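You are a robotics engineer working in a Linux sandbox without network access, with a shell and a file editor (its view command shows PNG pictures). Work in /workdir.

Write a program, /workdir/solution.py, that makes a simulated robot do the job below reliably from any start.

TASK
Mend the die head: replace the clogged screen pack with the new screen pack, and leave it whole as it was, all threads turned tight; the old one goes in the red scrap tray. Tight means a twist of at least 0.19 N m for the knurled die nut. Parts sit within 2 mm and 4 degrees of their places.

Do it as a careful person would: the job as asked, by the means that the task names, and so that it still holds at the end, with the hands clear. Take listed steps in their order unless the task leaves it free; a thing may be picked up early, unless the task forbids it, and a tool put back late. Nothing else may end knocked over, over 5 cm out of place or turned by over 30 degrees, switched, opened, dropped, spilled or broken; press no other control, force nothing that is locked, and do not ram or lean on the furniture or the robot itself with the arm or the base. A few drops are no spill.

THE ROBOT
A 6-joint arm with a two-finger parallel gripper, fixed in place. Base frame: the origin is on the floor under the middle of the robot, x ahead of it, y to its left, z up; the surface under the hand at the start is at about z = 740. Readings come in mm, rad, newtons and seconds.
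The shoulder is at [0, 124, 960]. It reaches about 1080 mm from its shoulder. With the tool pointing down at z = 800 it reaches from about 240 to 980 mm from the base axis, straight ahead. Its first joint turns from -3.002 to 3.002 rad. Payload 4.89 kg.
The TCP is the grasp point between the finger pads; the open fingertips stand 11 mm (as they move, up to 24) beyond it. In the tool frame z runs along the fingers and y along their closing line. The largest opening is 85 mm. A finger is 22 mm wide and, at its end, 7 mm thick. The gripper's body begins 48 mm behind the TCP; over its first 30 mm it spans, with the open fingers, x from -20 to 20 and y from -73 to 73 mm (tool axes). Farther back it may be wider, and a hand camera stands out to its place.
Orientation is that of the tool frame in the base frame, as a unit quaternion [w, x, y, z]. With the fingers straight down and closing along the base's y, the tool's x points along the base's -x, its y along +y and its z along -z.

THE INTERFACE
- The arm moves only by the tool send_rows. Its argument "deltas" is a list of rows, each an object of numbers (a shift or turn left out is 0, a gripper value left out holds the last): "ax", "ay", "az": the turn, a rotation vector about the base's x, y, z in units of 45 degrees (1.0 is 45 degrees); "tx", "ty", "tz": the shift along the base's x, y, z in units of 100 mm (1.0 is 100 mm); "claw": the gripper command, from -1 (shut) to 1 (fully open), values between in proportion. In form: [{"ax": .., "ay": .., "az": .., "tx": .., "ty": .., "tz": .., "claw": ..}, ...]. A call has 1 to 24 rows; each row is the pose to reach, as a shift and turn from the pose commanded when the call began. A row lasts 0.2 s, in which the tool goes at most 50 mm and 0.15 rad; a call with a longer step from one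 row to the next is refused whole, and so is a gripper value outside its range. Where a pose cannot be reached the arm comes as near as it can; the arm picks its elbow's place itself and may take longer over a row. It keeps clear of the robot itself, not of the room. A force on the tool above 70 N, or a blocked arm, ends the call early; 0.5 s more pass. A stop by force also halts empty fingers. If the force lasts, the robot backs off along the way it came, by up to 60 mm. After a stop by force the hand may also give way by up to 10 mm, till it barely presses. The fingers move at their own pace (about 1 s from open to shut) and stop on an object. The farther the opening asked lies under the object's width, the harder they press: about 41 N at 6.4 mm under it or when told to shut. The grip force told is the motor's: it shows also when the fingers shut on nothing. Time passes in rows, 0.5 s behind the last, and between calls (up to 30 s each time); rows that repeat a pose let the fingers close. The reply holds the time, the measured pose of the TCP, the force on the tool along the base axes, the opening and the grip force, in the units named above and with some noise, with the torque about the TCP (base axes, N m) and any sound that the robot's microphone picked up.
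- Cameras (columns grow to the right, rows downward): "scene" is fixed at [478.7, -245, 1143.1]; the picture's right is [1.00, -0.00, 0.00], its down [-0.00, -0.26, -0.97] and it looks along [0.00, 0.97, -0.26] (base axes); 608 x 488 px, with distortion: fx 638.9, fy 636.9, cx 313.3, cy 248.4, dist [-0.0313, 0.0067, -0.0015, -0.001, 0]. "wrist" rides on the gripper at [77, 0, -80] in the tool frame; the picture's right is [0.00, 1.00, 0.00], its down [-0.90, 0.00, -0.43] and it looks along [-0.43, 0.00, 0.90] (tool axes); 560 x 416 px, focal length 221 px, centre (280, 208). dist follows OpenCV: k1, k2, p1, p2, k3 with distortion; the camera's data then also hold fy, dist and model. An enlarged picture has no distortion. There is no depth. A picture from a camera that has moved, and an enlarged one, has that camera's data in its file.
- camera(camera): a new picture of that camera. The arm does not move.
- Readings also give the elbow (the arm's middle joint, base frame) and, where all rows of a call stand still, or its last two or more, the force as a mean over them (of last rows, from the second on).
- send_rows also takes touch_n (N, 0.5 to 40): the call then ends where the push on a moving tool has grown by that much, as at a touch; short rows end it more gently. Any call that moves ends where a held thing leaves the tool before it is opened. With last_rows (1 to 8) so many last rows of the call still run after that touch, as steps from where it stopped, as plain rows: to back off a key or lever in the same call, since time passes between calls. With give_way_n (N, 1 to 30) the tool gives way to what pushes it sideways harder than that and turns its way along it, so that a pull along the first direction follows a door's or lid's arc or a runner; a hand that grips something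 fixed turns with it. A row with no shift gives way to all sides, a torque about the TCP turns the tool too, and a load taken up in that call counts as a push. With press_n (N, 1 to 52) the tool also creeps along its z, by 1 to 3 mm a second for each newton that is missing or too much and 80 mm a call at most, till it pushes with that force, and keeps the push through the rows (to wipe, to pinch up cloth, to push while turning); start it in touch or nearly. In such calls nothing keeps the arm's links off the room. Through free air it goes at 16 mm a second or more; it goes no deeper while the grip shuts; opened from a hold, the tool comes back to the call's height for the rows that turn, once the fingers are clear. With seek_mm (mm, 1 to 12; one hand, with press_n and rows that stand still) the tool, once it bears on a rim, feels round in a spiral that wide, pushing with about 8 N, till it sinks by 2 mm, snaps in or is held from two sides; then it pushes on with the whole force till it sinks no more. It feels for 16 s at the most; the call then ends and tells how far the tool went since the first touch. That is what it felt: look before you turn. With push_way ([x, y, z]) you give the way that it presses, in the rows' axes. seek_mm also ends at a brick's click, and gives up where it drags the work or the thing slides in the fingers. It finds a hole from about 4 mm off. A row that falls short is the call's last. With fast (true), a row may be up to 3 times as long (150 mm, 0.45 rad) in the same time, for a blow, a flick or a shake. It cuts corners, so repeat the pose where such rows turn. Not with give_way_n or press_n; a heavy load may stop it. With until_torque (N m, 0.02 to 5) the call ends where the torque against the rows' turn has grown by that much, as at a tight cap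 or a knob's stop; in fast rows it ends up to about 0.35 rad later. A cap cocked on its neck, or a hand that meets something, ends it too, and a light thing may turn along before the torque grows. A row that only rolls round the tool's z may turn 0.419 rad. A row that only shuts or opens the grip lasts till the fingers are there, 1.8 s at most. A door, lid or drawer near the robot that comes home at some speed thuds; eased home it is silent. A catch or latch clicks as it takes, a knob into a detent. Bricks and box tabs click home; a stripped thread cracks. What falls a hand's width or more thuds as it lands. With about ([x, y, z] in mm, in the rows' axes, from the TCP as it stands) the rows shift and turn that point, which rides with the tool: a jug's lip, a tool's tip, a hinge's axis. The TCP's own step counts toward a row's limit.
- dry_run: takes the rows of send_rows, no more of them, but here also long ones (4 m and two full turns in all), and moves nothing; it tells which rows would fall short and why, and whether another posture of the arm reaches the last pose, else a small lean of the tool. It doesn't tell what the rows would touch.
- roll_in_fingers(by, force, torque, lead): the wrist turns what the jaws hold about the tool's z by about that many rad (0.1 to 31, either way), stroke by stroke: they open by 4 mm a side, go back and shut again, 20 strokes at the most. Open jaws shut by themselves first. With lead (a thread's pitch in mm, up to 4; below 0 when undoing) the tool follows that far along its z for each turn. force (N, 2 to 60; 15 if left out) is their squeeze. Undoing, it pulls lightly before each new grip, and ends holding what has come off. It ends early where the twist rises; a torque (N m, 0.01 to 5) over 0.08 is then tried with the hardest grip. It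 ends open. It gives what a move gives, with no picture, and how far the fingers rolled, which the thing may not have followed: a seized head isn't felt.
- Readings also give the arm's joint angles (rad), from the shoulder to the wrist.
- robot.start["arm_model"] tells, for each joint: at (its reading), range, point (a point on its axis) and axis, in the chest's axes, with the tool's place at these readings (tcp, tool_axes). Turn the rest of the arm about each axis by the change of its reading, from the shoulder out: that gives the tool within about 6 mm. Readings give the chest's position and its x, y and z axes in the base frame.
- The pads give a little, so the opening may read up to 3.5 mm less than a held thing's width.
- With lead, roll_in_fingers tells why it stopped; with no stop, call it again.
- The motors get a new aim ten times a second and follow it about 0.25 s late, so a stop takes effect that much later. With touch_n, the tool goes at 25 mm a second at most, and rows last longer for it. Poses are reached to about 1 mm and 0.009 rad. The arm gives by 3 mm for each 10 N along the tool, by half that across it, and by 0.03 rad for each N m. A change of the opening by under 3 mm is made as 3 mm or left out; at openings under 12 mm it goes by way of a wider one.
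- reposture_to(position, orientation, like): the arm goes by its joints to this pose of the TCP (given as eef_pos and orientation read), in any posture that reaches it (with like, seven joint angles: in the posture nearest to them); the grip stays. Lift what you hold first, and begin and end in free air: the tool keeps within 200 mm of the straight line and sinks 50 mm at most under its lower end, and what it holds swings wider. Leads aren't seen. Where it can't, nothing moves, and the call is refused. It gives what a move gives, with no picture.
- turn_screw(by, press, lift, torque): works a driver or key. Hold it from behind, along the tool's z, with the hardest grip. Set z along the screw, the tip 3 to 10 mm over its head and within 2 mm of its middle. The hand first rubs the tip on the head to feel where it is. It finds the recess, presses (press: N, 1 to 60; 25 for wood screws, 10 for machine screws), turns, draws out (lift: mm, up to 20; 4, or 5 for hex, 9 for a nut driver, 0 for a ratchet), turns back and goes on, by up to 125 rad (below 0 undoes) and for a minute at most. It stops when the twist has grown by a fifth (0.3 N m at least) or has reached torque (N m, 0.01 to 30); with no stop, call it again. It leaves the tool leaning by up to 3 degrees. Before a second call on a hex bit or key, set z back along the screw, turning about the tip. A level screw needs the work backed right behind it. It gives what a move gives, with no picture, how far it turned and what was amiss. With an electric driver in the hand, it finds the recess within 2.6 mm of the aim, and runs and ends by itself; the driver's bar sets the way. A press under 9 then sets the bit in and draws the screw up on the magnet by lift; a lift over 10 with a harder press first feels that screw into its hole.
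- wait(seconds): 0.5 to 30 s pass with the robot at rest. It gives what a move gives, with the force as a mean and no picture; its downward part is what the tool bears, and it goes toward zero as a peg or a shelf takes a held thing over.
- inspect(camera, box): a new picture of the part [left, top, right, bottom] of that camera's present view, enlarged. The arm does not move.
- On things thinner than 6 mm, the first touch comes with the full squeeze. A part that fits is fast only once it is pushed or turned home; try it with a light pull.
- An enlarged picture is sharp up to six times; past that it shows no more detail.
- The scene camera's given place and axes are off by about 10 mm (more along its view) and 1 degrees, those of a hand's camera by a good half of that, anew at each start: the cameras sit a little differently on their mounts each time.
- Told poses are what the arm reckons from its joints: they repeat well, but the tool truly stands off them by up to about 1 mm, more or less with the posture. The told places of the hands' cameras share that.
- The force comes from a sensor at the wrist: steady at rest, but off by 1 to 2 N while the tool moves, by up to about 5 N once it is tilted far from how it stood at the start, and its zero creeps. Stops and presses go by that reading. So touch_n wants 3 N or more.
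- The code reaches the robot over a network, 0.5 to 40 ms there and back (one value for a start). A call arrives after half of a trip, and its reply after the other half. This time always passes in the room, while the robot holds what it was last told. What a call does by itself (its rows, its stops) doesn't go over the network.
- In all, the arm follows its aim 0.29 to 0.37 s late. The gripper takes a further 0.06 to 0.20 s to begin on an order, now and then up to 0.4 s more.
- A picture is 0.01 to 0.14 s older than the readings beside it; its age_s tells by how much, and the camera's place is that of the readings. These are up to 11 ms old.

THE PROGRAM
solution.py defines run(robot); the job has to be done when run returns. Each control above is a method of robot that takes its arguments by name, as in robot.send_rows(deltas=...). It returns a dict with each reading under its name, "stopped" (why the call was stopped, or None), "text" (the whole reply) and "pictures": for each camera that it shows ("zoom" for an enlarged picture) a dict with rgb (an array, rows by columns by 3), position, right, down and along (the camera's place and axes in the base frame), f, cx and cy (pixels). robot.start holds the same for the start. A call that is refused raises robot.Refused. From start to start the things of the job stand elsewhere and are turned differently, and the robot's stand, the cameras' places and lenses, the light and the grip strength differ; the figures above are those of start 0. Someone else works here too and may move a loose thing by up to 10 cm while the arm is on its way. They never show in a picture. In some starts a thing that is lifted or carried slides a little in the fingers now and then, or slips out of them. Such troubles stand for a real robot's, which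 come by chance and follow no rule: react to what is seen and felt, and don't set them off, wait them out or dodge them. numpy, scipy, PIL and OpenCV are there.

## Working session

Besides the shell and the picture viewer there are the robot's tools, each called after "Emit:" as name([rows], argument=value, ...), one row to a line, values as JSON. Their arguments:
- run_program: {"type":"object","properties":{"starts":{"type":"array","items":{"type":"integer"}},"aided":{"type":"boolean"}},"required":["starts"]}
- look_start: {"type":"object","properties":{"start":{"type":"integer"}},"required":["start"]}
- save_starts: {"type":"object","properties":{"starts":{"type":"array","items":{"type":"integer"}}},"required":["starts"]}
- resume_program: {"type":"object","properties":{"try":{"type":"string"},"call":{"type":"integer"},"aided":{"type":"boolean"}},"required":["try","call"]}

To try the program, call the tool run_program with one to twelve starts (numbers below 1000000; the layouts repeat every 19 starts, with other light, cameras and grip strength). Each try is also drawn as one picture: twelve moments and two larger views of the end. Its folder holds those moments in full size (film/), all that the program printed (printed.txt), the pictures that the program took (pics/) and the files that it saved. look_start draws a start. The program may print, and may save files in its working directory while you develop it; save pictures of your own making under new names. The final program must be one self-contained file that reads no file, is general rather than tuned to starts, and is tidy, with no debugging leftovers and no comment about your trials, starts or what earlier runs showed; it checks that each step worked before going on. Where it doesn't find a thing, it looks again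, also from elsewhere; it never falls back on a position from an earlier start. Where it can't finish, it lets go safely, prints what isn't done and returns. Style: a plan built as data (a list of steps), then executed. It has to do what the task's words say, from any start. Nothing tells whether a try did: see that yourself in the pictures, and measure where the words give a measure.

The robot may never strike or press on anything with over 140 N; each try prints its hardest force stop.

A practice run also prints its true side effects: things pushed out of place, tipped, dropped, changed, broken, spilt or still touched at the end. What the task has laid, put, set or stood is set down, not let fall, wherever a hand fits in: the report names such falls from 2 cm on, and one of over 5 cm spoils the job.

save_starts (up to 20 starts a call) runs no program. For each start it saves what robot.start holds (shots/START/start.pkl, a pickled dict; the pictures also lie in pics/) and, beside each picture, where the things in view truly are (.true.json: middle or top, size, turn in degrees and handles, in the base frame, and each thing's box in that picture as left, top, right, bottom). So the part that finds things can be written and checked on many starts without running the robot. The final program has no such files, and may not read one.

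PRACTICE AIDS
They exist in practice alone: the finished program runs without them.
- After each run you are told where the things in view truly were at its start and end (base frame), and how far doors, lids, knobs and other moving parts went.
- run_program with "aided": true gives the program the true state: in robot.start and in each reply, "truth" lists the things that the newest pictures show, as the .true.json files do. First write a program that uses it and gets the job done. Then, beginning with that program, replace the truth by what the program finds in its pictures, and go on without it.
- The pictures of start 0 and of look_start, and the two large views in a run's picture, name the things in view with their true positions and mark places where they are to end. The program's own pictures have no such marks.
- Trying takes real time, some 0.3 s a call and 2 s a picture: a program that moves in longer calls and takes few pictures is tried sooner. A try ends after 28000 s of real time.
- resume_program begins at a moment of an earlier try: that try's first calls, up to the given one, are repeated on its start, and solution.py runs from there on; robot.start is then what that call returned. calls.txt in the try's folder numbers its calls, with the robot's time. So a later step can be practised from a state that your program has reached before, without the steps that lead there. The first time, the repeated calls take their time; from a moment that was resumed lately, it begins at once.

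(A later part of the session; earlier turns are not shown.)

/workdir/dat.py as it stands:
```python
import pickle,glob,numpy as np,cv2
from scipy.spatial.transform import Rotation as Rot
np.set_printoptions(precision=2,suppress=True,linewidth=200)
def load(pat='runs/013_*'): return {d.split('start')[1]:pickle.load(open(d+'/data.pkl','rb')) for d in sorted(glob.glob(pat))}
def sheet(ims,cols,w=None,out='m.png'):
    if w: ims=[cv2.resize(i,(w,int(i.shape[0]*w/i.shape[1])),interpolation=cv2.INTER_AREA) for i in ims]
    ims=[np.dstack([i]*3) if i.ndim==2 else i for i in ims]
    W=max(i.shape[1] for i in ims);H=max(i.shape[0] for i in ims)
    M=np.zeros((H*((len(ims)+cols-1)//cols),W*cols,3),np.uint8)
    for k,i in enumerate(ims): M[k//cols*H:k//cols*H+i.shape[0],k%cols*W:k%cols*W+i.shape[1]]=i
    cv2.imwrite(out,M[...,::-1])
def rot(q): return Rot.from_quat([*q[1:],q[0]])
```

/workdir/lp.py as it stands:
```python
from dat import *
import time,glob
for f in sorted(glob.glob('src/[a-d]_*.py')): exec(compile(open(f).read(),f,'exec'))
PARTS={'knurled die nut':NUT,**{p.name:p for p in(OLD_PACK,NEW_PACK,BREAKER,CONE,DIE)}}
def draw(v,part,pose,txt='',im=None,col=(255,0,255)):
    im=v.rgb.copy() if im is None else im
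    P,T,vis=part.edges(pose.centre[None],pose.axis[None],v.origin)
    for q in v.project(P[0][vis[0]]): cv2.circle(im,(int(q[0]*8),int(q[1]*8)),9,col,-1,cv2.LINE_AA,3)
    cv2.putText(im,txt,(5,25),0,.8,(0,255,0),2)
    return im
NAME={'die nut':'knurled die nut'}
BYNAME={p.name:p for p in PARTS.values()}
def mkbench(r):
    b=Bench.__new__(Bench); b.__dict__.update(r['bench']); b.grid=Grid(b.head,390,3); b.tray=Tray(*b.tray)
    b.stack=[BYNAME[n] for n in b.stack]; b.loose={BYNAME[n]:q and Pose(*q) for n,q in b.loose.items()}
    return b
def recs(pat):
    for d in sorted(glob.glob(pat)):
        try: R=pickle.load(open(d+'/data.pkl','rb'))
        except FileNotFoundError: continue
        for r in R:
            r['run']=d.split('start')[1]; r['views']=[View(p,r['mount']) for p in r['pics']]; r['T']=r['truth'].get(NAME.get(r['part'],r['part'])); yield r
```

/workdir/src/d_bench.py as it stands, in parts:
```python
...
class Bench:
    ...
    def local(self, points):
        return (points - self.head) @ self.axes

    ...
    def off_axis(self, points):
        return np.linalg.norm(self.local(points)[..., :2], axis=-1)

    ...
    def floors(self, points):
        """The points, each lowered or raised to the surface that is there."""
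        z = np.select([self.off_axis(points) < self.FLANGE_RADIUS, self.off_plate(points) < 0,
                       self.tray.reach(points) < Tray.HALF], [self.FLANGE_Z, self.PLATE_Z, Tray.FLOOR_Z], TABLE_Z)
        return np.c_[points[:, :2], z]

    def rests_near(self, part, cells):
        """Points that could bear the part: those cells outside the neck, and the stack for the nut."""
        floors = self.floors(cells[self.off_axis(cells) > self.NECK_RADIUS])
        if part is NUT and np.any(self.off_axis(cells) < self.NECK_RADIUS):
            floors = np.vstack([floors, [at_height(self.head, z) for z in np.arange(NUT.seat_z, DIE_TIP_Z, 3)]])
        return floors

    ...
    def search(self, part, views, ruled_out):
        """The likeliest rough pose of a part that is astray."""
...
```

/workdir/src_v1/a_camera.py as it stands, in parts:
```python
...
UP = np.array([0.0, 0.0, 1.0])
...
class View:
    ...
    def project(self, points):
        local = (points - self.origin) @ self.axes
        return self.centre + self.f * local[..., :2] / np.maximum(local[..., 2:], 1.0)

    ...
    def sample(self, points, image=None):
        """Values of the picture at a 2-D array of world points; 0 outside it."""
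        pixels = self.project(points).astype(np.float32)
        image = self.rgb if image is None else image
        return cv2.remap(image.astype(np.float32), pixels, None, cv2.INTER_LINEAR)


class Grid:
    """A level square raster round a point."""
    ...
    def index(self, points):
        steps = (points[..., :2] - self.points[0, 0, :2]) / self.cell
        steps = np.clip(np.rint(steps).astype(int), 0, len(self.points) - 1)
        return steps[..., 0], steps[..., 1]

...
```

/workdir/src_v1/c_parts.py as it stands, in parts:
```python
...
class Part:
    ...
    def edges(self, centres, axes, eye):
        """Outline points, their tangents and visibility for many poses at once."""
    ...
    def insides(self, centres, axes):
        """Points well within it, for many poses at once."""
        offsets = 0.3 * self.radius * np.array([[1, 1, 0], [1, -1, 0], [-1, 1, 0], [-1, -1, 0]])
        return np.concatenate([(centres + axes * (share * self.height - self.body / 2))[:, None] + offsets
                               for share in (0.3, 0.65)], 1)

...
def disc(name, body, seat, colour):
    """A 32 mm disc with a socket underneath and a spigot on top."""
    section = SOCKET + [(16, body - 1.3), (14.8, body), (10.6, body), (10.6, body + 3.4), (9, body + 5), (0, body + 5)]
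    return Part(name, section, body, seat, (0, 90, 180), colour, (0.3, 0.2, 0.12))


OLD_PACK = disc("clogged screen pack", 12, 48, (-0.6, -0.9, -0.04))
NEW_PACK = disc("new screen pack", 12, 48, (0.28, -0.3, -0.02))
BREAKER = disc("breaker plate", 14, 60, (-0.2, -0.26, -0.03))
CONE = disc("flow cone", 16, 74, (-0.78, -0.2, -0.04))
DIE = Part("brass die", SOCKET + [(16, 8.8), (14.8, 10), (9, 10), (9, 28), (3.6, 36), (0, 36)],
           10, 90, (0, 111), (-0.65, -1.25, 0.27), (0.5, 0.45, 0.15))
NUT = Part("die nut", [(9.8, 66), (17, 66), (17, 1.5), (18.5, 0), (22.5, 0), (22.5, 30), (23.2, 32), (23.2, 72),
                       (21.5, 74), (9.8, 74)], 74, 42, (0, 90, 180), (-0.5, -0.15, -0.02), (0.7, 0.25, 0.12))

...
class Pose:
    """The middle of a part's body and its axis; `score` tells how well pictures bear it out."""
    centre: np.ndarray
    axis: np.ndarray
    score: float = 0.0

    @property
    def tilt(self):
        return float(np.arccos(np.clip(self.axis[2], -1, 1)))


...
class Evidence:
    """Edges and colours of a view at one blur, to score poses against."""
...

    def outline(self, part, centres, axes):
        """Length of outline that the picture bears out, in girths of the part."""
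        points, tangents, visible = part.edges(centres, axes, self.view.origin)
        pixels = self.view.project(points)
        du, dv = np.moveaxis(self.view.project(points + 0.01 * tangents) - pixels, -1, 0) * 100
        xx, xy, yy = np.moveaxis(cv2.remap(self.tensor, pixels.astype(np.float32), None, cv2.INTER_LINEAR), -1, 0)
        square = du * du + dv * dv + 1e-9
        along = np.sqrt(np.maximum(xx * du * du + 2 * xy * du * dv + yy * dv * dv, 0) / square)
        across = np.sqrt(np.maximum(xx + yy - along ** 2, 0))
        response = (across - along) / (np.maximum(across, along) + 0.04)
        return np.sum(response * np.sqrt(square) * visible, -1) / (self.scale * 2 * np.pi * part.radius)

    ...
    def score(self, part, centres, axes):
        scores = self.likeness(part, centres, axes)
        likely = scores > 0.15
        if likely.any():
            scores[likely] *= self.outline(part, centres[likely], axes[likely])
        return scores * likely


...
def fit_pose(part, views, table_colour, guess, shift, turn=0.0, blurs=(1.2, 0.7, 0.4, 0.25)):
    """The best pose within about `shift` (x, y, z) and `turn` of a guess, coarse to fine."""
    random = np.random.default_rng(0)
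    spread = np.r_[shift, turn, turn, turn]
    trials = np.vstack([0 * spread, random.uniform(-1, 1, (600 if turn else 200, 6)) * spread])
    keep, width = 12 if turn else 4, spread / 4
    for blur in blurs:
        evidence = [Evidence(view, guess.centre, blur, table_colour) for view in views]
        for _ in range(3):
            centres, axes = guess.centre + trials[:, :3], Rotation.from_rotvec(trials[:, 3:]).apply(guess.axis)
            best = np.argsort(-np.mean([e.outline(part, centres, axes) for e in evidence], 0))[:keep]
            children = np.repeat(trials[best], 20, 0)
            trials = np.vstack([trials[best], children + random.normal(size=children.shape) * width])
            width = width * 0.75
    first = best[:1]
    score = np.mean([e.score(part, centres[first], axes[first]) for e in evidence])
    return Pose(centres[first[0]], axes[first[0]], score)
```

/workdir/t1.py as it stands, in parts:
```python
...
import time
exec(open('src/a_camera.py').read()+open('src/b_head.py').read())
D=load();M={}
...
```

```bash
cd /workdir; grep -v roll runs/017_start4001/log.txt | cut -c1-190 | head -70
```

```text
   0.0 STEP find the die head
   3.8 sweep_for_head () -> ([659.93 626.19 752.5 ] 0.82 Tray(centre=array([444.43, 734.69, 744.  ]), angle=np.float64(0.5516549779452019)) [141.51 166.68 188.67])
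  22.4 bench [655.34 631.67 740.  ] angle 44.8 back 72 [-0.83  4.28  9.85 -0.    0.    0.01] [141.51 166.68 188.67]
  22.4 STEP have the loose parts found and standing
  27.5 search (new screen pack (V V V) ()) -> Pose([745.3 562.7 746. ] tilt 0 az 0 s 2.35)
  38.5 examine (new screen pack (V V V) Pose([745.3 562.7 746. ] tilt 0 az 0 s 2.35)) -> Pose([747.3 563.4 746. ] tilt 0 az 0 s 2.61)
  38.5 STEP unscrew the die nut
  56.8 feel (872.00) -> 864.70
 143.4 turn_nut (1 9) -> True
 160.7 feel (868.00 28) -> 856.00
 160.7 STEP take off the die nut
 179.0 parking ((0.00)) -> ([661.34 484.67 740.  ] Hand([661.3 484.7 801.3] 105 0))
 200.4 set_down die nut Hand([661.3 484.7 801.3] 105 0) off [ 0.46 -0.07  1.42] F [-0.2, 0.6, -2.6]
 204.6 STEP take off the brass die
 222.7 parking ((0.00)) -> ([580.34 565.67 740.  ] Hand([580.3 565.7 766.3] 45 0))
 241.4 set_down brass die Hand([580.3 565.7 766.3] 45 0) off [-0.24  0.03 -0.1 ] F [0.0, 0.2, 0.5]
 245.8 STEP take off the flow cone
 258.8 parking ((0.00)) -> ([571.34 709.67 740.  ] Hand([571.3 709.7 766.3] -45 0))
 273.7 set_down flow cone Hand([571.3 709.7 766.3] -45 0) off [ 0.16 -0.17  0.3 ] F [-0.6, 0.2, 0.2]
 277.7 STEP take off the breaker plate
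 295.5 parking ((0.00)) -> ([535.34 619.67 740.  ] Hand([535.3 619.7 766.3] 15 0))
 312.4 set_down breaker plate Hand([535.3 619.7 766.3] 15 0) off [0.16 0.53 1.1 ] F [0.2, -0.2, 0.5]
 316.4 STEP put the clogged screen pack in the scrap tray
 350.0 set_down clogged screen pack Hand([446.6 739.8 770.3] -59 -0) off [ 0.37 -0.35 -0.  ] F [0.4, -0.6, 0.1]
 356.8 STEP seat the new screen pack
 358.4 confirm clogged screen pack s 1.49
 358.4 best_grasp (new screen pack) -> (Hand([747.3 563.4 766.3] 150 0) Hold([ 0.   0.  20.3] [-0. -0. -1.]))
 372.4 lastlook new screen pack shift [ 0.01 -0.04  0.  ] s 1.70
 404.1 set_down new screen pack Hand([655.3 631.7 814.3] -45 0) off [ 0.26  0.03 -0.1 ] F [0.5, -1.2, 0.9]
 421.9 feel (814.00) -> 805.00
 421.9 STEP seat the breaker plate
 424.3 best_grasp (breaker plate) -> (Hand([535.3 619.7 766.3] -0 0) Hold([ 0.   0.  19.3] [-0.  0. -1.]))
 437.4 lastlook breaker plate shift [0.61 0.35 0.  ] s 0.79
 437.4 MISHAP Mishap('the breaker plate is no longer where it was seen') Hand([535.5 620.4 766.6] 0 -0) w 46.0 ['<lambda>', 'seat', 'take']
 437.4 STEP regroup
 444.3 STEP have the loose parts found and standing
 450.7 search (breaker plate (V V V) ()) -> Pose([535.3 619.7 747. ] tilt 0 az 0 s 2.64)
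 467.9 examine (breaker plate (V V V) Pose([535.3 619.7 747. ] tilt 0 az 0 s 2.64)) -> Pose([535.7 620.4 747. ] tilt 0 az 0 s 3.06)
 467.9 STEP seat the breaker plate
 478.2 confirm clogged screen pack s 1.21
 478.2 best_grasp (breaker plate) -> (Hand([535.7 620.4 766.3] -0 0) Hold([ 0.   0.  19.3] [-0.  0. -1.]))
 490.9 lastlook breaker plate shift [-0.16 -0.28  0.  ] s 0.00
 490.9 MISHAP Mishap('the breaker plate is no longer where it was seen') Hand([535.4 620.8 766.8] -0 -0) w 46.0 ['<lambda>', 'seat', 'take']
 490.9 STEP regroup
 497.9 STEP have the loose parts found and standing
 500.1 confirm brass die s 0.00
 504.7 search (brass die (V V V) ()) -> Pose([595.3 499.7 745. ] tilt 0 az 0 s 2.62)
 510.2 examine (brass die (V V V) Pose([595.3 499.7 745. ] tilt 0 az 0 s 2.62)) -> Pose([595.8 498.5 745. ] tilt 0 az 0 s 1.98)
 510.2 search (breaker plate (V V V) ()) -> Pose([535.3 619.7 747. ] tilt 0 az 0 s 2.45)
 531.9 examine (breaker plate (V V V) Pose([535.3 619.7 747. ] tilt 0 az 0 s 2.45)) -> Pose([535.5 620.2 747. ] tilt 0 az 0 s 3.07)
 531.9 STEP seat the breaker plate
 541.8 best_grasp (breaker plate) -> (Hand([535.5 620.2 766.3] -0 0) Hold([ 0.   0.  19.3] [-0.  0. -1.]))
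 554.1 lastlook breaker plate shift [ 0.01 -0.03  0.  ] s 0.00
 554.1 MISHAP Mishap('the breaker plate is no longer where it was seen') Hand([535.3 620.4 766.4] -0 0) w 46.0 ['<lambda>', 'seat', 'take']
 554.1 STEP regroup
 561.1 STEP have the loose parts found and standing
 563.3 confirm clogged screen pack s 1.40
 567.7 search (breaker plate (V V V) ()) -> Pose([535.3 619.7 747. ] tilt 0 az 0 s 2.72)
 584.1 examine (breaker plate (V V V) Pose([535.3 619.7 747. ] tilt 0 az 0 s 2.72)) -> Pose([535.6 620.1 747. ] tilt 0 az 0 s 2.93)
 584.1 STEP seat the breaker plate
 593.5 best_grasp (breaker plate) -> (Hand([535.6 620.1 766.3] -0 0) Hold([ 0.   0.  19.3] [-0.  0. -1.]))
 606.1 lastlook breaker plate shift [-0.16 -0.17  0.  ] s 0.47
 606.1 MISHAP Mishap('the breaker plate is no longer where it was seen') Hand([535.8 619.4 766.4] -0 0) w 46.0 ['<lambda>', 'seat', 'take']
 606.1 STEP regroup
 613.1 STEP have the loose parts found and standing
 619.7 search (breaker plate (V V V) ()) -> Pose([535.3 619.7 747. ] tilt 0 az 0 s 2.69)
 639.4 examine (breaker plate (V V V) Pose([535.3 619.7 747. ] tilt 0 az 0 s 2.69)) -> Pose([535.6 620.2 747. ] tilt 0 az 0 s 3.01)
 639.4 STEP seat the breaker plate
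 649.4 confirm clogged screen pack s 1.43
 649.4 best_grasp (breaker plate) -> (Hand([535.6 620.2 766.3] -0 0) Hold([ 0.   0.  19.3] [-0.  0. -1.]))
```

View /workdir/runs/017_start4001/film.png

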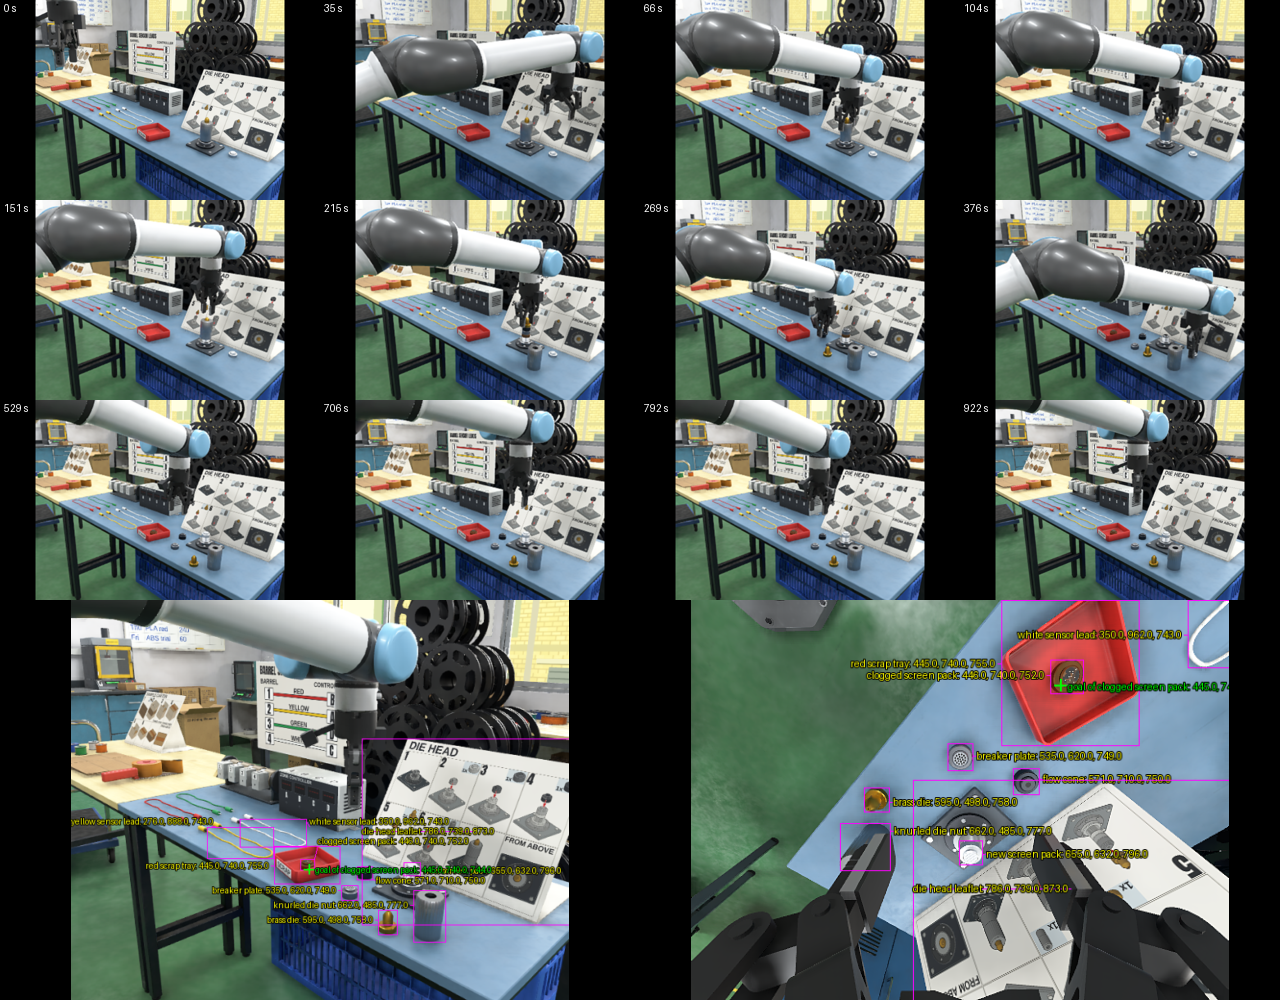

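```bash
cd /workdir; grep -n "inspect" runs/017_start4001/calls.txt | head -24 | cut -c1-100; ls runs/017_start4001/pics | grep zoom.png | tr '\n' ' '
```

```text
6:6 7.3 s inspect
8:8 10.4 s inspect
10:10 15.4 s inspect
12:12 18.4 s inspect
22:22 35.5 s inspect
24:24 36.9 s inspect
26:26 38.5 s inspect
224:224 372.4 s inspect
268:268 437.4 s inspect
280:280 464.6 s inspect
282:282 466.0 s inspect
284:284 467.9 s inspect
295:295 490.9 s inspect
307:307 507.2 s inspect
309:309 508.6 s inspect
311:311 510.2 s inspect
313:313 528.9 s inspect
315:315 530.3 s inspect
317:317 531.9 s inspect
327:327 554.1 s inspect
339:339 581.1 s inspect
341:341 582.5 s inspect
343:343 584.1 s inspect
354:354 606.1 s inspect
007_zoom.png 009_zoom.png 012_zoom.png 014_zoom.png 027_zoom.png 029_zoom.png 031_zoom.png 260_zoom.png 307_zoom.png 321_zoom.png 323_zoom.png 325_zoom.png 337_zoom.png 349_zoom.png 351_zoom.png 353_zoom.png 356_zoom.png 358_zoom.png 360_zoom.png 370_zoom.png 383_zoom.png 385_zoom.png 387_zoom.png 399_zoom.png 412_zoom.png 414_zoom.png 416_zoom.png 426_zoom.png 439_zoom.png 441_zoom.png 443_zoom.png 455_zoom.png 467_zoom.png 469_zoom.png 472_zoom.png 483_zoom.png 496_zoom.png 498_zoom.png 500_zoom.png 511_zoom.png 524_zoom.png 526_zoom.png 528_zoom.png 536_zoom.png 549_zoom.png 551_zoom.png 553_zoom.png 561_zoom.png 
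```

```bash
cd /workdir; python3 - <<'E'
from dat import *
P='runs/017_start4001/pics/'
sheet([cv2.imread(P+'%03d_zoom.png'%i)[...,::-1] for i in (260,307,337,370,321,325)],3,400)
E
```

```text
(no output)
```

View /workdir/m.png

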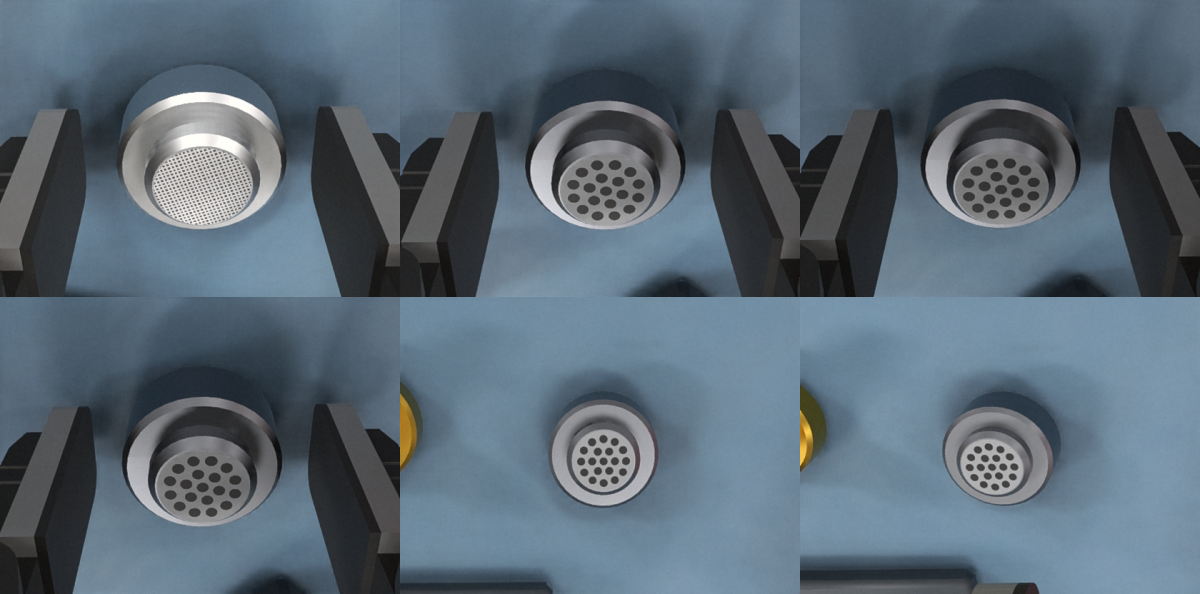

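```bash
cd /workdir; python3 - <<'E'
from lp import *
R=list(recs('runs/016_*'))
print(len(R), R[3]['T'])
for i,r in enumerate(R):
    if r['kind']!='examine': continue
    T=r['T']; b=mkbench(r)
    o=r['out']
    print(i,r['run'],r['part'][:8],'T',T and (b.local(np.array(T['centre'],float)).round(),T.get('tilt')),'rough',b.local(r['arg'][0]).round(),'out',o and (b.local(o[0]).round(),round(np.degrees(np.arccos(o[1][2]))),round(o[2],2)))
E
```

```text
136 {'name': 'knurled die nut', 'centre': [535.0, 461.0, 24.0], 'size': [47.0, 47.0, 74.0], 'yaw': 129.0, 'tilt': 90, 'foot_top_z': [-1.0, 48.0]}
1 3001 new scre T (array([-111.,  -83.,    8.]), 0) rough [-112.  -83.   11.] out (array([-112.,  -83.,    6.]), 0, np.float64(2.57))
3 3001 die nut T (array([-156.,   13., -716.]), 90) rough [-25.   4.  41.] out (array([-22.,   4.,  46.]), 70, np.float64(0.98))
5 3001 brass di T (array([-61., -41.,  12.]), 111) rough [-68. -30.  17.] out (array([-67., -30.,  16.]), 112, np.float64(2.07))
7 3001 flow con T (array([   2., -200.,   10.]), 0) rough [   1. -199.    8.] out (array([   2., -200.,    8.]), 0, np.float64(2.89))
9 3001 breaker  T (array([ 47., 177.,  10.]), 180) rough [ 44. 176.  12.] out (array([ 46., 177.,  12.]), 180, np.float64(2.44))
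12 3002 new scre T (array([-117.,   41.,    8.]), 0) rough [-117.   40.    6.] out (array([-118.,   41.,    6.]), 0, np.float64(2.62))
14 3002 die nut T (array([-87.,   1.,  37.]), 0) rough [-89.  -0.  37.] out (array([-90.,   1.,  37.]), 0, np.float64(2.01))
16 3002 brass di T (array([ -4., 242.,  12.]), 111) rough [ -9. 246.  17.] out (array([-12., 243.,  12.]), 76, np.float64(1.07))
18 3002 flow con T None rough [  8. 123.  13.] out (array([ 11., 124.,  13.]), 180, np.float64(2.49))
20 3002 breaker  T None rough [-42. -42.  20.] out None
22 3002 breaker  T None rough [ 15. -19.  34.] out None
24 3002 breaker  T None rough [ 78. 159.  16.] out (array([ 69., 163.,  15.]), 77, np.float64(1.11))
26 3002 clogged  T None rough [-72.  42.  11.] out None
28 3002 clogged  T None rough [  2. 235.  16.] out None
30 3002 clogged  T None rough [-17. 259.  16.] out None
32 3003 new scre T (array([ -84., -185.,    8.]), 0) rough [ -84. -184.    6.] out (array([ -86., -185.,    6.]), 0, np.float64(2.0))
34 3003 die nut T (array([-691.,    1., -657.]), 180) rough [-28.   6.  41.] out (array([-21.,  -6.,  45.]), 67, np.float64(1.18))
36 3003 brass di T (array([-84., 153.,  18.]), 0) rough [-84. 153.   5.] out (array([-84., 153.,   5.]), 0, np.float64(1.67))
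38 3003 flow con T (array([ 32., 102.,  10.]), 0) rough [ 30. 102.   8.] out (array([ 32., 102.,   8.]), 0, np.float64(2.7))
40 3003 breaker  T (array([ 0., -2., 79.]), 1) rough [  10. -100.   12.] out (array([   9., -100.,   12.]), 180, np.float64(2.42))
42 3003 clogged  T None rough [-84. 170.  16.] out None
45 3004 new scre T (array([  -8., -140.,    8.]), 0) rough [  -8. -140.    6.] out (array([  -8., -139.,    6.]), 0, np.float64(2.41))
47 3004 die nut T (array([78., 59., 24.]), 90) rough [-25.  -9.  41.] out (array([-21.,  -2.,  49.]), 178, np.float64(1.15))
50 3004 flow con T (array([-21., 321.,  10.]), 0) rough [  22. -127.   16.] out None
52 3004 flow con T (array([-21., 321.,  10.]), 0) rough [-47.  -4.  24.] out (array([-35.,   7.,  25.]), 73, np.float64(1.07))
54 3004 breaker  T (array([  22., -123.,   16.]), 90) rough [-46. -43.  24.] out None
56 3004 breaker  T (array([  22., -123.,   16.]), 90) rough [ 13. -21.  34.] out None
59 3005 new scre T (array([-19., 124.,   8.]), 0) rough [-19. 125.   6.] out (array([-20., 125.,   6.]), 0, np.float64(1.9))
61 3005 die nut T (array([-742.,  130., -671.]), 90) rough [-28.   6.  41.] out (array([-22.,  -1.,  47.]), 176, np.float64(1.09))
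64 3005 flow con T None rough [-115.   -5.   13.] out (array([-113.,   -5.,   13.]), 180, np.float64(2.77))
66 3005 breaker  T None rough [ -17. -115.    7.] out (array([ -16., -116.,    7.]), 0, np.float64(2.44))
68 3005 clogged  T None rough [ 15. -78.   6.] out None
71 3006 new scre T (array([-46., -99.,   8.]), 0) rough [-47. -97.   6.] out (array([-47., -99.,   6.]), 0, np.float64(2.6))
73 3006 die nut T (array([-683., -167., -716.]), 90) rough [-30.   4.  41.] out (array([-24.,   0.,  35.]), 71, np.float64(1.02))
75 3006 brass di T (array([-113.,  -17.,   12.]), 111) rough [-125.  -23.   17.] out (array([-125.,  -21.,   16.]), 110, np.float64(2.04))
77 3006 flow con T (array([-16.,  83.,  14.]), 139) rough [-47.  -8.  24.] out (array([-35.,   7.,  23.]), 73, np.float64(0.96))
79 3006 breaker  T (array([35., 82.,  9.]), 0) rough [-47. -38.  24.] out None
81 3006 breaker  T (array([35., 82.,  9.]), 0) rough [-47.  26.  24.] out None
84 3007 new scre T (array([-33., 111.,   8.]), 0) rough [-34. 110.  11.] out (array([-33., 111.,   6.]), 0, np.float64(2.69))
86 3007 die nut T (array([ 22., -95.,  28.]), 98) rough [-28.   6.  41.] out (array([-21.,  10.,  43.]), 69, np.float64(0.98))
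88 3008 new scre T (array([-97., -55.,   8.]), 0) rough [-98. -55.   6.] out (array([-97., -55.,   6.]), 0, np.float64(2.16))
90 3008 die nut T (array([  -2., -186.,   37.]), 180) rough [-26.  -8.  41.] out (array([-19., -10.,  41.]), 70, np.float64(0.98))
92 3008 brass di T (array([ 53., 144.,  12.]), 111) rough [ 39. 148.  17.] out (array([ 55., 156.,  17.]), 112, np.float64(1.85))
94 3008 flow con T (array([-10., -98.,  10.]), 0) rough [ -11. -100.    8.] out (array([ -9., -99.,   8.]), 0, np.float64(3.12))
96 3008 breaker  T (array([-6., 98.,  9.]), 180) rough [-8. 98. 12.] out (array([-6., 99., 12.]), 180, np.float64(2.43))
98 3008 clogged  T (array([-73.,   0.,   8.]), 0) rough [-76.   0.   6.] out (array([-73.,   0.,   6.]), 0, np.float64(1.58))
100 3010 new scre T (array([  -1., -142.,    8.]), 0) rough [  -2. -142.    6.] out (array([  -2., -143.,    6.]), 0, np.float64(2.67))
102 3010 die nut T (array([  8., 301.,  28.]), 90) rough [-25.  -9.  41.] out (array([-21.,  -2.,  49.]), 177, np.float64(1.11))
104 3010 brass di T (array([  1., 196.,  18.]), 0) rough [  2. 193.   5.] out (array([  2., 195.,   5.]), 0, np.float64(1.83))
106 3010 flow con T (array([ 257.,  247., -726.]), 139) rough [-47.  -4.  24.] out (array([-34.,   9.,  24.]), 72, np.float64(1.12))
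108 3010 breaker  T (array([ 15., 130.,   9.]), 0) rough [ 12. 127.   7.] out (array([ 15., 128.,   7.]), 0, np.float64(3.28))
110 3010 clogged  T None rough [-76.  -9.  11.] out None
112 3010 clogged  T None rough [-59.  -9.  16.] out None
114 3010 clogged  T None rough [ -7. 210.  16.] out None
116 3011 new scre T (array([ -44., -105.,    8.]), 0) rough [ -46. -106.    6.] out (array([ -45., -105.,    6.]), 0, np.float64(2.22))
118 3011 die nut T (array([-72.,  15.,  33.]), 107) rough [ 0.  0. 97.] out None
120 3011 die nut T (array([-72.,  15.,  33.]), 107) rough [ 0.  0. 97.] out (array([-13.,  -2.,  56.]), 24, np.float64(1.03))
122 3012 new scre T (array([ -13., -189.,    8.]), 0) rough [ -15. -189.    6.] out (array([ -14., -189.,    6.]), 0, np.float64(2.33))
124 3012 die nut T (array([-128., -128.,   23.]), 90) rough [-25.  -4.  41.] out (array([-22.,   2.,  48.]), 176, np.float64(1.07))
126 3012 flow con T (array([-54., 154.,  16.]), 90) rough [-55. 157.  16.] out None
128 3012 flow con T (array([-54., 154.,  16.]), 90) rough [-87. 206.  16.] out (array([-81., 170.,  10.]), 177, np.float64(0.94))
130 3012 breaker  T (array([-81., 171.,  10.]), 180) rough [-150. -130.   16.] out (array([-135., -116.,   20.]), 88, np.float64(1.11))
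132 3012 clogged  T (array([  16., -129.,    8.]), 0) rough [  15. -129.    6.] out None
134 3012 clogged  T (array([  16., -129.,    8.]), 0) rough [  15. -112.   16.] out None
```

```bash
cd /workdir; cat > t6.py <<'E'
from lp import *
import sys
R=list(recs('runs/016_*'))
ims=[]
for run in sys.argv[1:]:
    S=[r for r in R if r['run']==run and r['kind']=='search']
    a,z=S[0],S[1]; b=mkbench(z)
    g=Grid(b.head,300,1.5); P=g.points-b.head; P=b.head+P@b.axes.T; P=P[::-1,::-1][100:]
    ch=[]
    for v,w in zip(a['views'],z['views']):
        A,B=(cv2.GaussianBlur(np.log(u.sample(P+UP*10)+20),(0,0),1.2) for u in (v,w))
        ch.append(np.abs(A-B).max(-1))
    ims+= [z['views'][0].sample(P).astype(np.uint8), np.clip(np.dstack(ch)*600,0,255).astype(np.uint8), np.clip(np.min(ch,0)*900,0,255).astype(np.uint8)]
sheet(ims,3)
E
python3 t6.py 3004 3006 3012 3002
```

```text
(no output)
```

View /workdir/m.png

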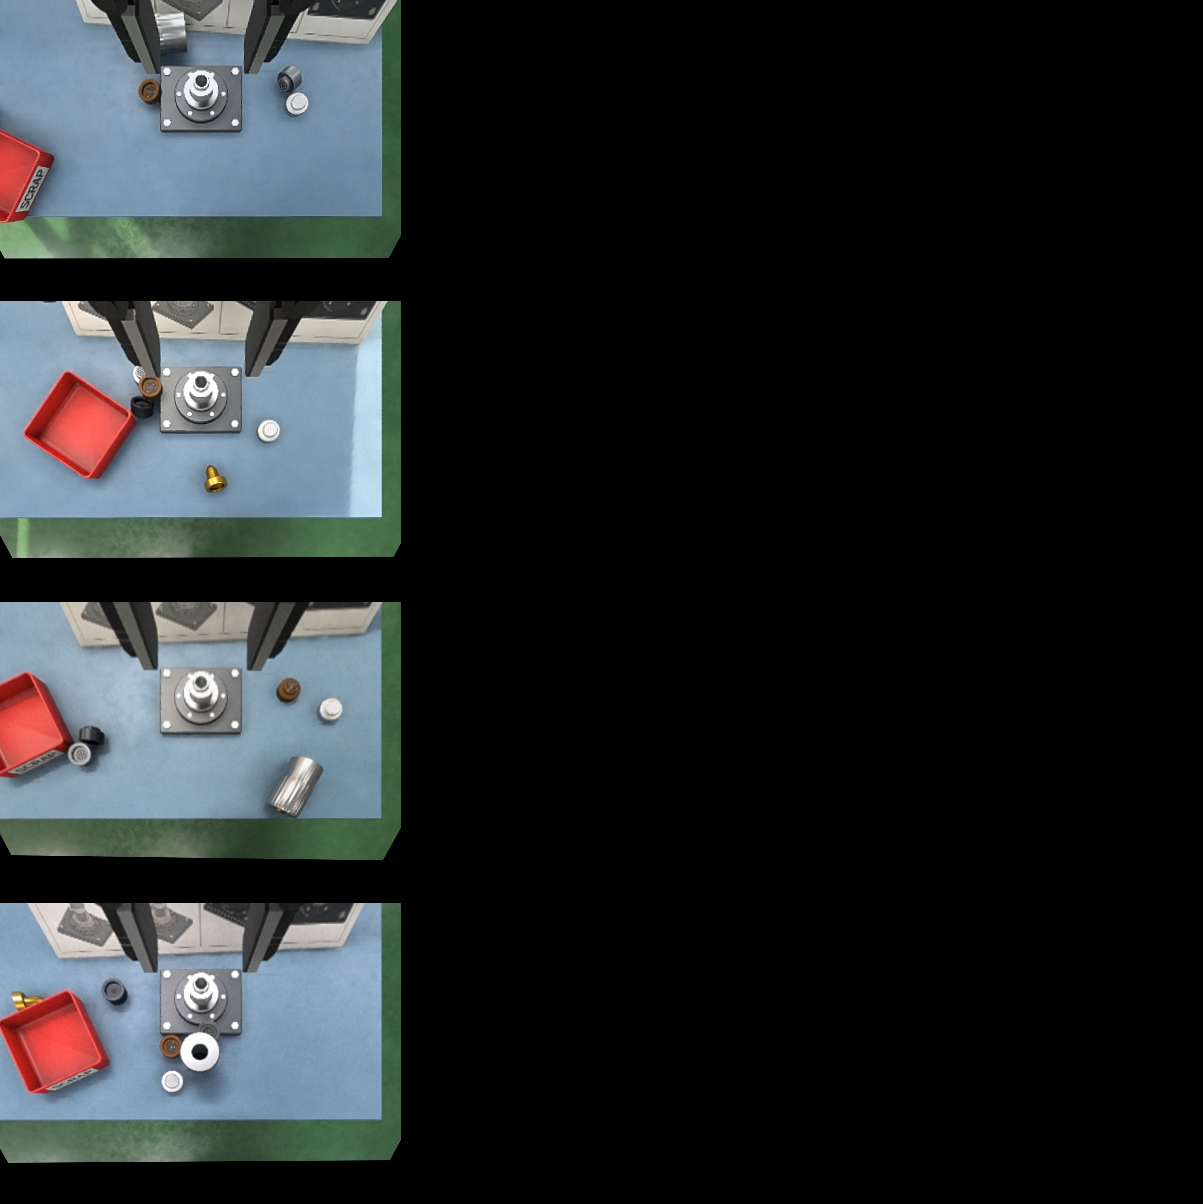

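```bash
cd /workdir; sed -i "s#runs/016_\*#runs/017_*#; s#a,z=S\[0\],S\[1\]#a,z=S[0],S[3]#" t6.py; python3 t6.py 4001
```

```text
(no output)
```

View /workdir/m.png

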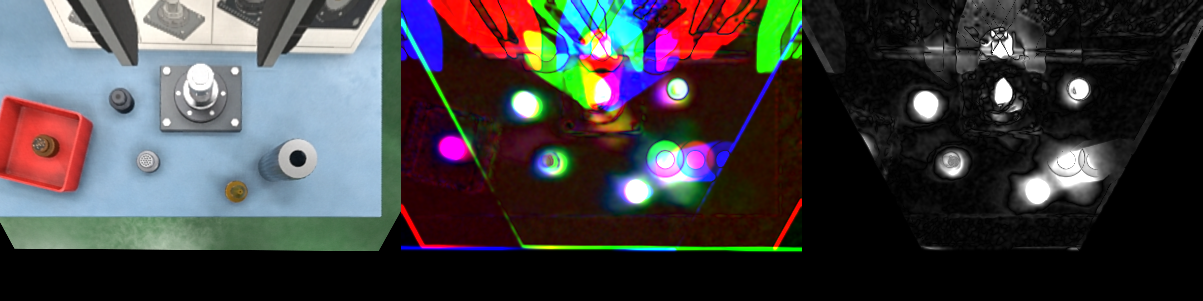

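```bash
cd /workdir; cat > t7.py <<'E'
from lp import *
R=list(recs('runs/01[67]_*'))
for i,r in enumerate(R):
    if r['kind']!='examine' or not r['out']: continue
    b=mkbench(r); p=BYNAME[r['part']]; c,a,s=r['out']
    if p is NEW_PACK and i>30: continue
    E=[Evidence(v,c,.25,b.colour) for v in r['views']]
    o=np.mean([e.outline(p,c[None],a[None])[0] for e in E])
    L=[]
    for e in E:
        P,T,V=p.edges(c[None],a[None],e.view.origin); px=e.view.project(P); d=np.linalg.norm(e.view.project(P+.01*T)-px,axis=-1)*100
        L.append((d*V).sum()/(e.scale*2*np.pi*p.radius))
    col=np.mean([e.view.sample(p.insides(c[None],a[None]),e.tint).mean(1)[0] for e in E],0)
    print(i,r['run'],p.name[:8],b.local(c).round(),round(np.degrees(np.arccos(a[2]))),'s %.2f o %.2f len %.1f frac %.2f'%(s,o,np.mean(L),o/np.mean(L)),col)
E
python3 t7.py
```

```text
1 3001 new scre [-112.  -83.    6.] 0 s 2.57 o 2.59 len 4.2 frac 0.61 [ 0.23 -0.28 -0.02]
3 3001 die nut [-22.   4.  46.] 70 s 0.98 o 1.07 len 3.9 frac 0.27 [-0.27 -0.26 -0.02]
5 3001 brass di [-67. -30.  16.] 112 s 2.07 o 2.09 len 4.2 frac 0.50 [-0.69 -1.28  0.3 ]
7 3001 flow con [   2. -200.    8.] 0 s 2.89 o 2.98 len 4.3 frac 0.69 [-0.73 -0.18 -0.03]
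9 3001 breaker  [ 46. 177.  12.] 180 s 2.44 o 2.62 len 4.4 frac 0.59 [-0.07 -0.26 -0.02]
12 3002 new scre [-118.   41.    6.] 0 s 2.62 o 3.00 len 4.2 frac 0.71 [ 0.1  -0.3  -0.02]
14 3002 die nut [-90.   1.  37.] 0 s 2.01 o 2.08 len 4.6 frac 0.46 [-0.47 -0.17 -0.01]
16 3002 brass di [-12. 243.  12.] 76 s 1.07 o 1.24 len 3.5 frac 0.36 [-0.7  -1.28  0.2 ]
18 3002 flow con [ 11. 124.  13.] 180 s 2.49 o 2.77 len 4.4 frac 0.62 [-0.66 -0.22 -0.04]
24 3002 breaker  [ 69. 163.  15.] 77 s 1.11 o 1.15 len 3.3 frac 0.35 [-0.13 -0.31 -0.01]
34 3003 die nut [-21.  -6.  45.] 67 s 1.18 o 1.18 len 3.9 frac 0.30 [-0.56 -0.23 -0.01]
36 3003 brass di [-84. 153.   5.] 0 s 1.67 o 2.27 len 3.8 frac 0.60 [-0.91 -1.33  0.29]
38 3003 flow con [ 32. 102.   8.] 0 s 2.70 o 2.99 len 4.3 frac 0.70 [-0.89 -0.17 -0.02]
40 3003 breaker  [   9. -100.   12.] 180 s 2.42 o 2.47 len 4.4 frac 0.56 [-0.24 -0.24 -0.01]
47 3004 die nut [-21.  -2.  49.] 178 s 1.15 o 1.21 len 5.0 frac 0.24 [-0.46 -0.24 -0.01]
52 3004 flow con [-35.   7.  25.] 73 s 1.07 o 1.15 len 3.3 frac 0.34 [-0.72 -0.2  -0.01]
61 3005 die nut [-22.  -1.  47.] 176 s 1.09 o 1.15 len 5.0 frac 0.23 [-0.46 -0.23 -0.02]
64 3005 flow con [-113.   -5.   13.] 180 s 2.77 o 3.00 len 4.4 frac 0.68 [-0.87 -0.17 -0.03]
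66 3005 breaker  [ -16. -116.    7.] 0 s 2.44 o 3.24 len 4.3 frac 0.76 [-0.41 -0.22 -0.03]
73 3006 die nut [-24.   0.  35.] 71 s 1.02 o 1.08 len 3.9 frac 0.28 [-0.59 -0.23 -0.01]
75 3006 brass di [-125.  -21.   16.] 110 s 2.04 o 2.54 len 4.5 frac 0.56 [-0.86 -1.39  0.33]
77 3006 flow con [-35.   7.  23.] 73 s 0.96 o 1.10 len 3.4 frac 0.32 [-0.76 -0.2  -0.01]
86 3007 die nut [-21.  10.  43.] 69 s 0.98 o 1.03 len 3.9 frac 0.27 [-0.39 -0.25 -0.02]
90 3008 die nut [-19. -10.  41.] 70 s 0.98 o 1.06 len 3.9 frac 0.27 [-0.46 -0.27 -0.03]
92 3008 brass di [ 55. 156.  17.] 112 s 1.85 o 1.88 len 3.8 frac 0.49 [-0.55 -1.34  0.3 ]
94 3008 flow con [ -9. -99.   8.] 0 s 3.12 o 3.21 len 4.3 frac 0.75 [-0.82 -0.22 -0.04]
96 3008 breaker  [-6. 99. 12.] 180 s 2.43 o 2.47 len 4.4 frac 0.56 [-0.24 -0.28 -0.03]
98 3008 clogged  [-73.   0.   6.] 0 s 1.58 o 2.84 len 4.2 frac 0.67 [-0.81 -0.8  -0.  ]
102 3010 die nut [-21.  -2.  49.] 177 s 1.11 o 1.19 len 5.0 frac 0.24 [-0.42 -0.25 -0.01]
104 3010 brass di [  2. 195.   5.] 0 s 1.83 o 2.57 len 3.8 frac 0.68 [-0.92 -1.46  0.26]
106 3010 flow con [-34.   9.  24.] 72 s 1.12 o 1.18 len 3.4 frac 0.34 [-0.73 -0.21 -0.01]
108 3010 breaker  [ 15. 128.   7.] 0 s 3.28 o 3.29 len 4.3 frac 0.77 [-0.25 -0.24 -0.02]
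120 3011 die nut [-13.  -2.  56.] 24 s 1.03 o 1.17 len 4.5 frac 0.26 [-0.37 -0.28 -0.03]
124 3012 die nut [-22.   2.  48.] 176 s 1.07 o 1.13 len 5.1 frac 0.22 [-0.49 -0.23 -0.02]
128 3012 flow con [-81. 170.  10.] 177 s 0.94 o 2.93 len 4.4 frac 0.67 [-0.4  -0.22 -0.02]
130 3012 breaker  [-135. -116.   20.] 88 s 1.11 o 1.29 len 3.6 frac 0.36 [-0.02 -0.23 -0.01]
139 4001 breaker  [-93.  76.   7.] 0 s 3.06 o 3.11 len 4.3 frac 0.73 [-0.28 -0.26 -0.03]
141 4001 brass di [-136.  -52.    5.] 0 s 1.98 o 2.45 len 3.8 frac 0.65 [-0.89 -1.31  0.33]
143 4001 breaker  [-93.  76.   7.] 0 s 3.07 o 3.09 len 4.3 frac 0.72 [-0.27 -0.26 -0.03]
145 4001 breaker  [-93.  76.   7.] 0 s 2.93 o 2.96 len 4.3 frac 0.69 [-0.28 -0.26 -0.03]
147 4001 breaker  [-93.  76.   7.] 0 s 3.01 o 3.09 len 4.3 frac 0.72 [-0.29 -0.26 -0.03]
149 4001 breaker  [-93.  76.   7.] 0 s 3.12 o 3.13 len 4.3 frac 0.73 [-0.23 -0.26 -0.03]
151 4001 breaker  [-93.  76.   7.] 0 s 3.07 o 3.08 len 4.3 frac 0.72 [-0.25 -0.26 -0.03]
153 4001 breaker  [-93.  76.   7.] 0 s 3.10 o 3.13 len 4.3 frac 0.73 [-0.26 -0.26 -0.03]
155 4001 breaker  [-93.  76.   7.] 0 s 3.02 o 3.05 len 4.3 frac 0.71 [-0.26 -0.26 -0.03]
157 4001 breaker  [-93.  76.   7.] 0 s 3.08 o 3.10 len 4.3 frac 0.72 [-0.22 -0.26 -0.03]
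```

```bash
cd /workdir; cat > ed.py <<'E'
def sub(f,a,b):
    f='src/'+dict(a='a_camera',b='b_head',c='c_parts',d='d_bench',e='e_arm',f='f_job',g='g_plan')[f]+'.py'
    s=open(f).read(); assert s.count(a)==1,(f,a,s.count(a)); open(f,'w').write(s.replace(a,b))
def cut(f,a,z,b):
    f='src/'+dict(a='a_camera',b='b_head',c='c_parts',d='d_bench',e='e_arm',f='f_job',g='g_plan')[f]+'.py'
    s=open(f).read(); i=s.index(a); j=s.index(z,i) if z else len(s); open(f,'w').write(s[:i]+b+s[j:])
E
python3 - <<'E'
from ed import *
sub('c','''colour, (0.3, 0.2, 0.12))''','''colour, (0.6, 0.4, 0.2))''')
sub('c','(-0.6, -0.9, -0.04)','(-0.7, -0.95, -0.04)')
sub('c','(0.28, -0.3, -0.02)','(0.22, -0.3, -0.02)')
sub('c','(-0.2, -0.26, -0.03)','(-0.28, -0.24, -0.03)')
sub('c','(-0.78, -0.2, -0.04)','(-0.85, -0.2, -0.04)')
sub('c','(9, 10), (9, 28), (3.6, 36)','(9, 10), (9, 26.5), (3.6, 36)')
sub('c','(-0.65, -1.25, 0.27), (0.5, 0.45, 0.15))','(-0.7, -1.3, 0.27), (0.8, 0.7, 0.25))')
sub('c','(-0.5, -0.15, -0.02), (0.7, 0.25, 0.12))','(-0.4, -0.22, -0.02), (1.2, 0.4, 0.2))')
sub('c','''    """The middle of a part's body and its axis; `score` tells how well pictures bear it out."""
    centre: np.ndarray
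    axis: np.ndarray
    score: float = 0.0
''','''    """The middle of a part's body and its axis, and how well pictures bear out its outline and colour."""
    centre: np.ndarray
    axis: np.ndarray
    support: float = 0.0
    likeness: float = 1.0

    @property
    def score(self):
        return self.support * self.likeness
''')
sub('c','''    def outline(self, part, centres, axes):
        """Length of outline that the picture bears out, in girths of the part."""''','''    def support(self, part, centres, axes):
        """The share of the part's outline that the picture bears out."""''')
sub('c','''        return np.sum(response * np.sqrt(square) * visible, -1) / (self.scale * 2 * np.pi * part.radius)''','''        return np.average(response, -1, np.sqrt(square) * visible)''')
sub('c','''        likely = scores > 0.15
        if likely.any():
            scores[likely] *= self.outline(''','''        likely = scores > 0.3
        if likely.any():
            scores[likely] *= self.support(''')
sub('c','e.outline(part, centres, axes)','e.support(part, centres, axes)')
sub('c','''    score = np.mean([e.score(part, centres[first], axes[first]) for e in evidence])
    return Pose(centres[first[0]], axes[first[0]], score)''','''    marks = [[measure(part, centres[first], axes[first])[0] for measure in (e.support, e.likeness)] for e in evidence]
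    return Pose(centres[first[0]], axes[first[0]], *np.mean(marks, 0))''')
sub('d','floors = self.floors(cells[self.off_axis(cells) > self.NECK_RADIUS])','floors = self.floors(cells[self.off_axis(cells) > self.NECK_RADIUS + part.radius - 8])')
E
cat > t8.py <<'E'
from lp import *
import sys
R=list(recs('runs/016_*'))
ims=[];seen=set()
for i,r in enumerate(R):
    if r['kind']!='search' or (r['run'],r['part']) in seen or r['run'] not in sys.argv[1:]: continue
    seen.add((r['run'],r['part']))
    b=mkbench(r); p=BYNAME[r['part']]; T=r['T']; b.loose={}
    out=[];t0=time.time();s=''
    for k in range(2):
        q=b.search(p,r['views'],out); out.append(q.centre); s+=' | %s t%.0f s%.2f'%(b.local(q.centre).round(),np.degrees(q.tilt),q.score)
    print(r['run'],p.name[:8],T and (b.local(np.array(T['centre'],float)).round(),T['tilt']),s,'%.0fs'%(time.time()-t0),flush=True)
E
(python3 t8.py 3001 3002 3003 3004 3005 > /tmp/a &  python3 t8.py 3006 3007 3008 3010 3011 3012 > /tmp/b; wait); cat /tmp/a /tmp/b | sed 's/array//; s/  */ /g'
```

```text
Still running in the background as job /tmp/bash_jobs.1000/c574fe24c55c (pid 3934).
```

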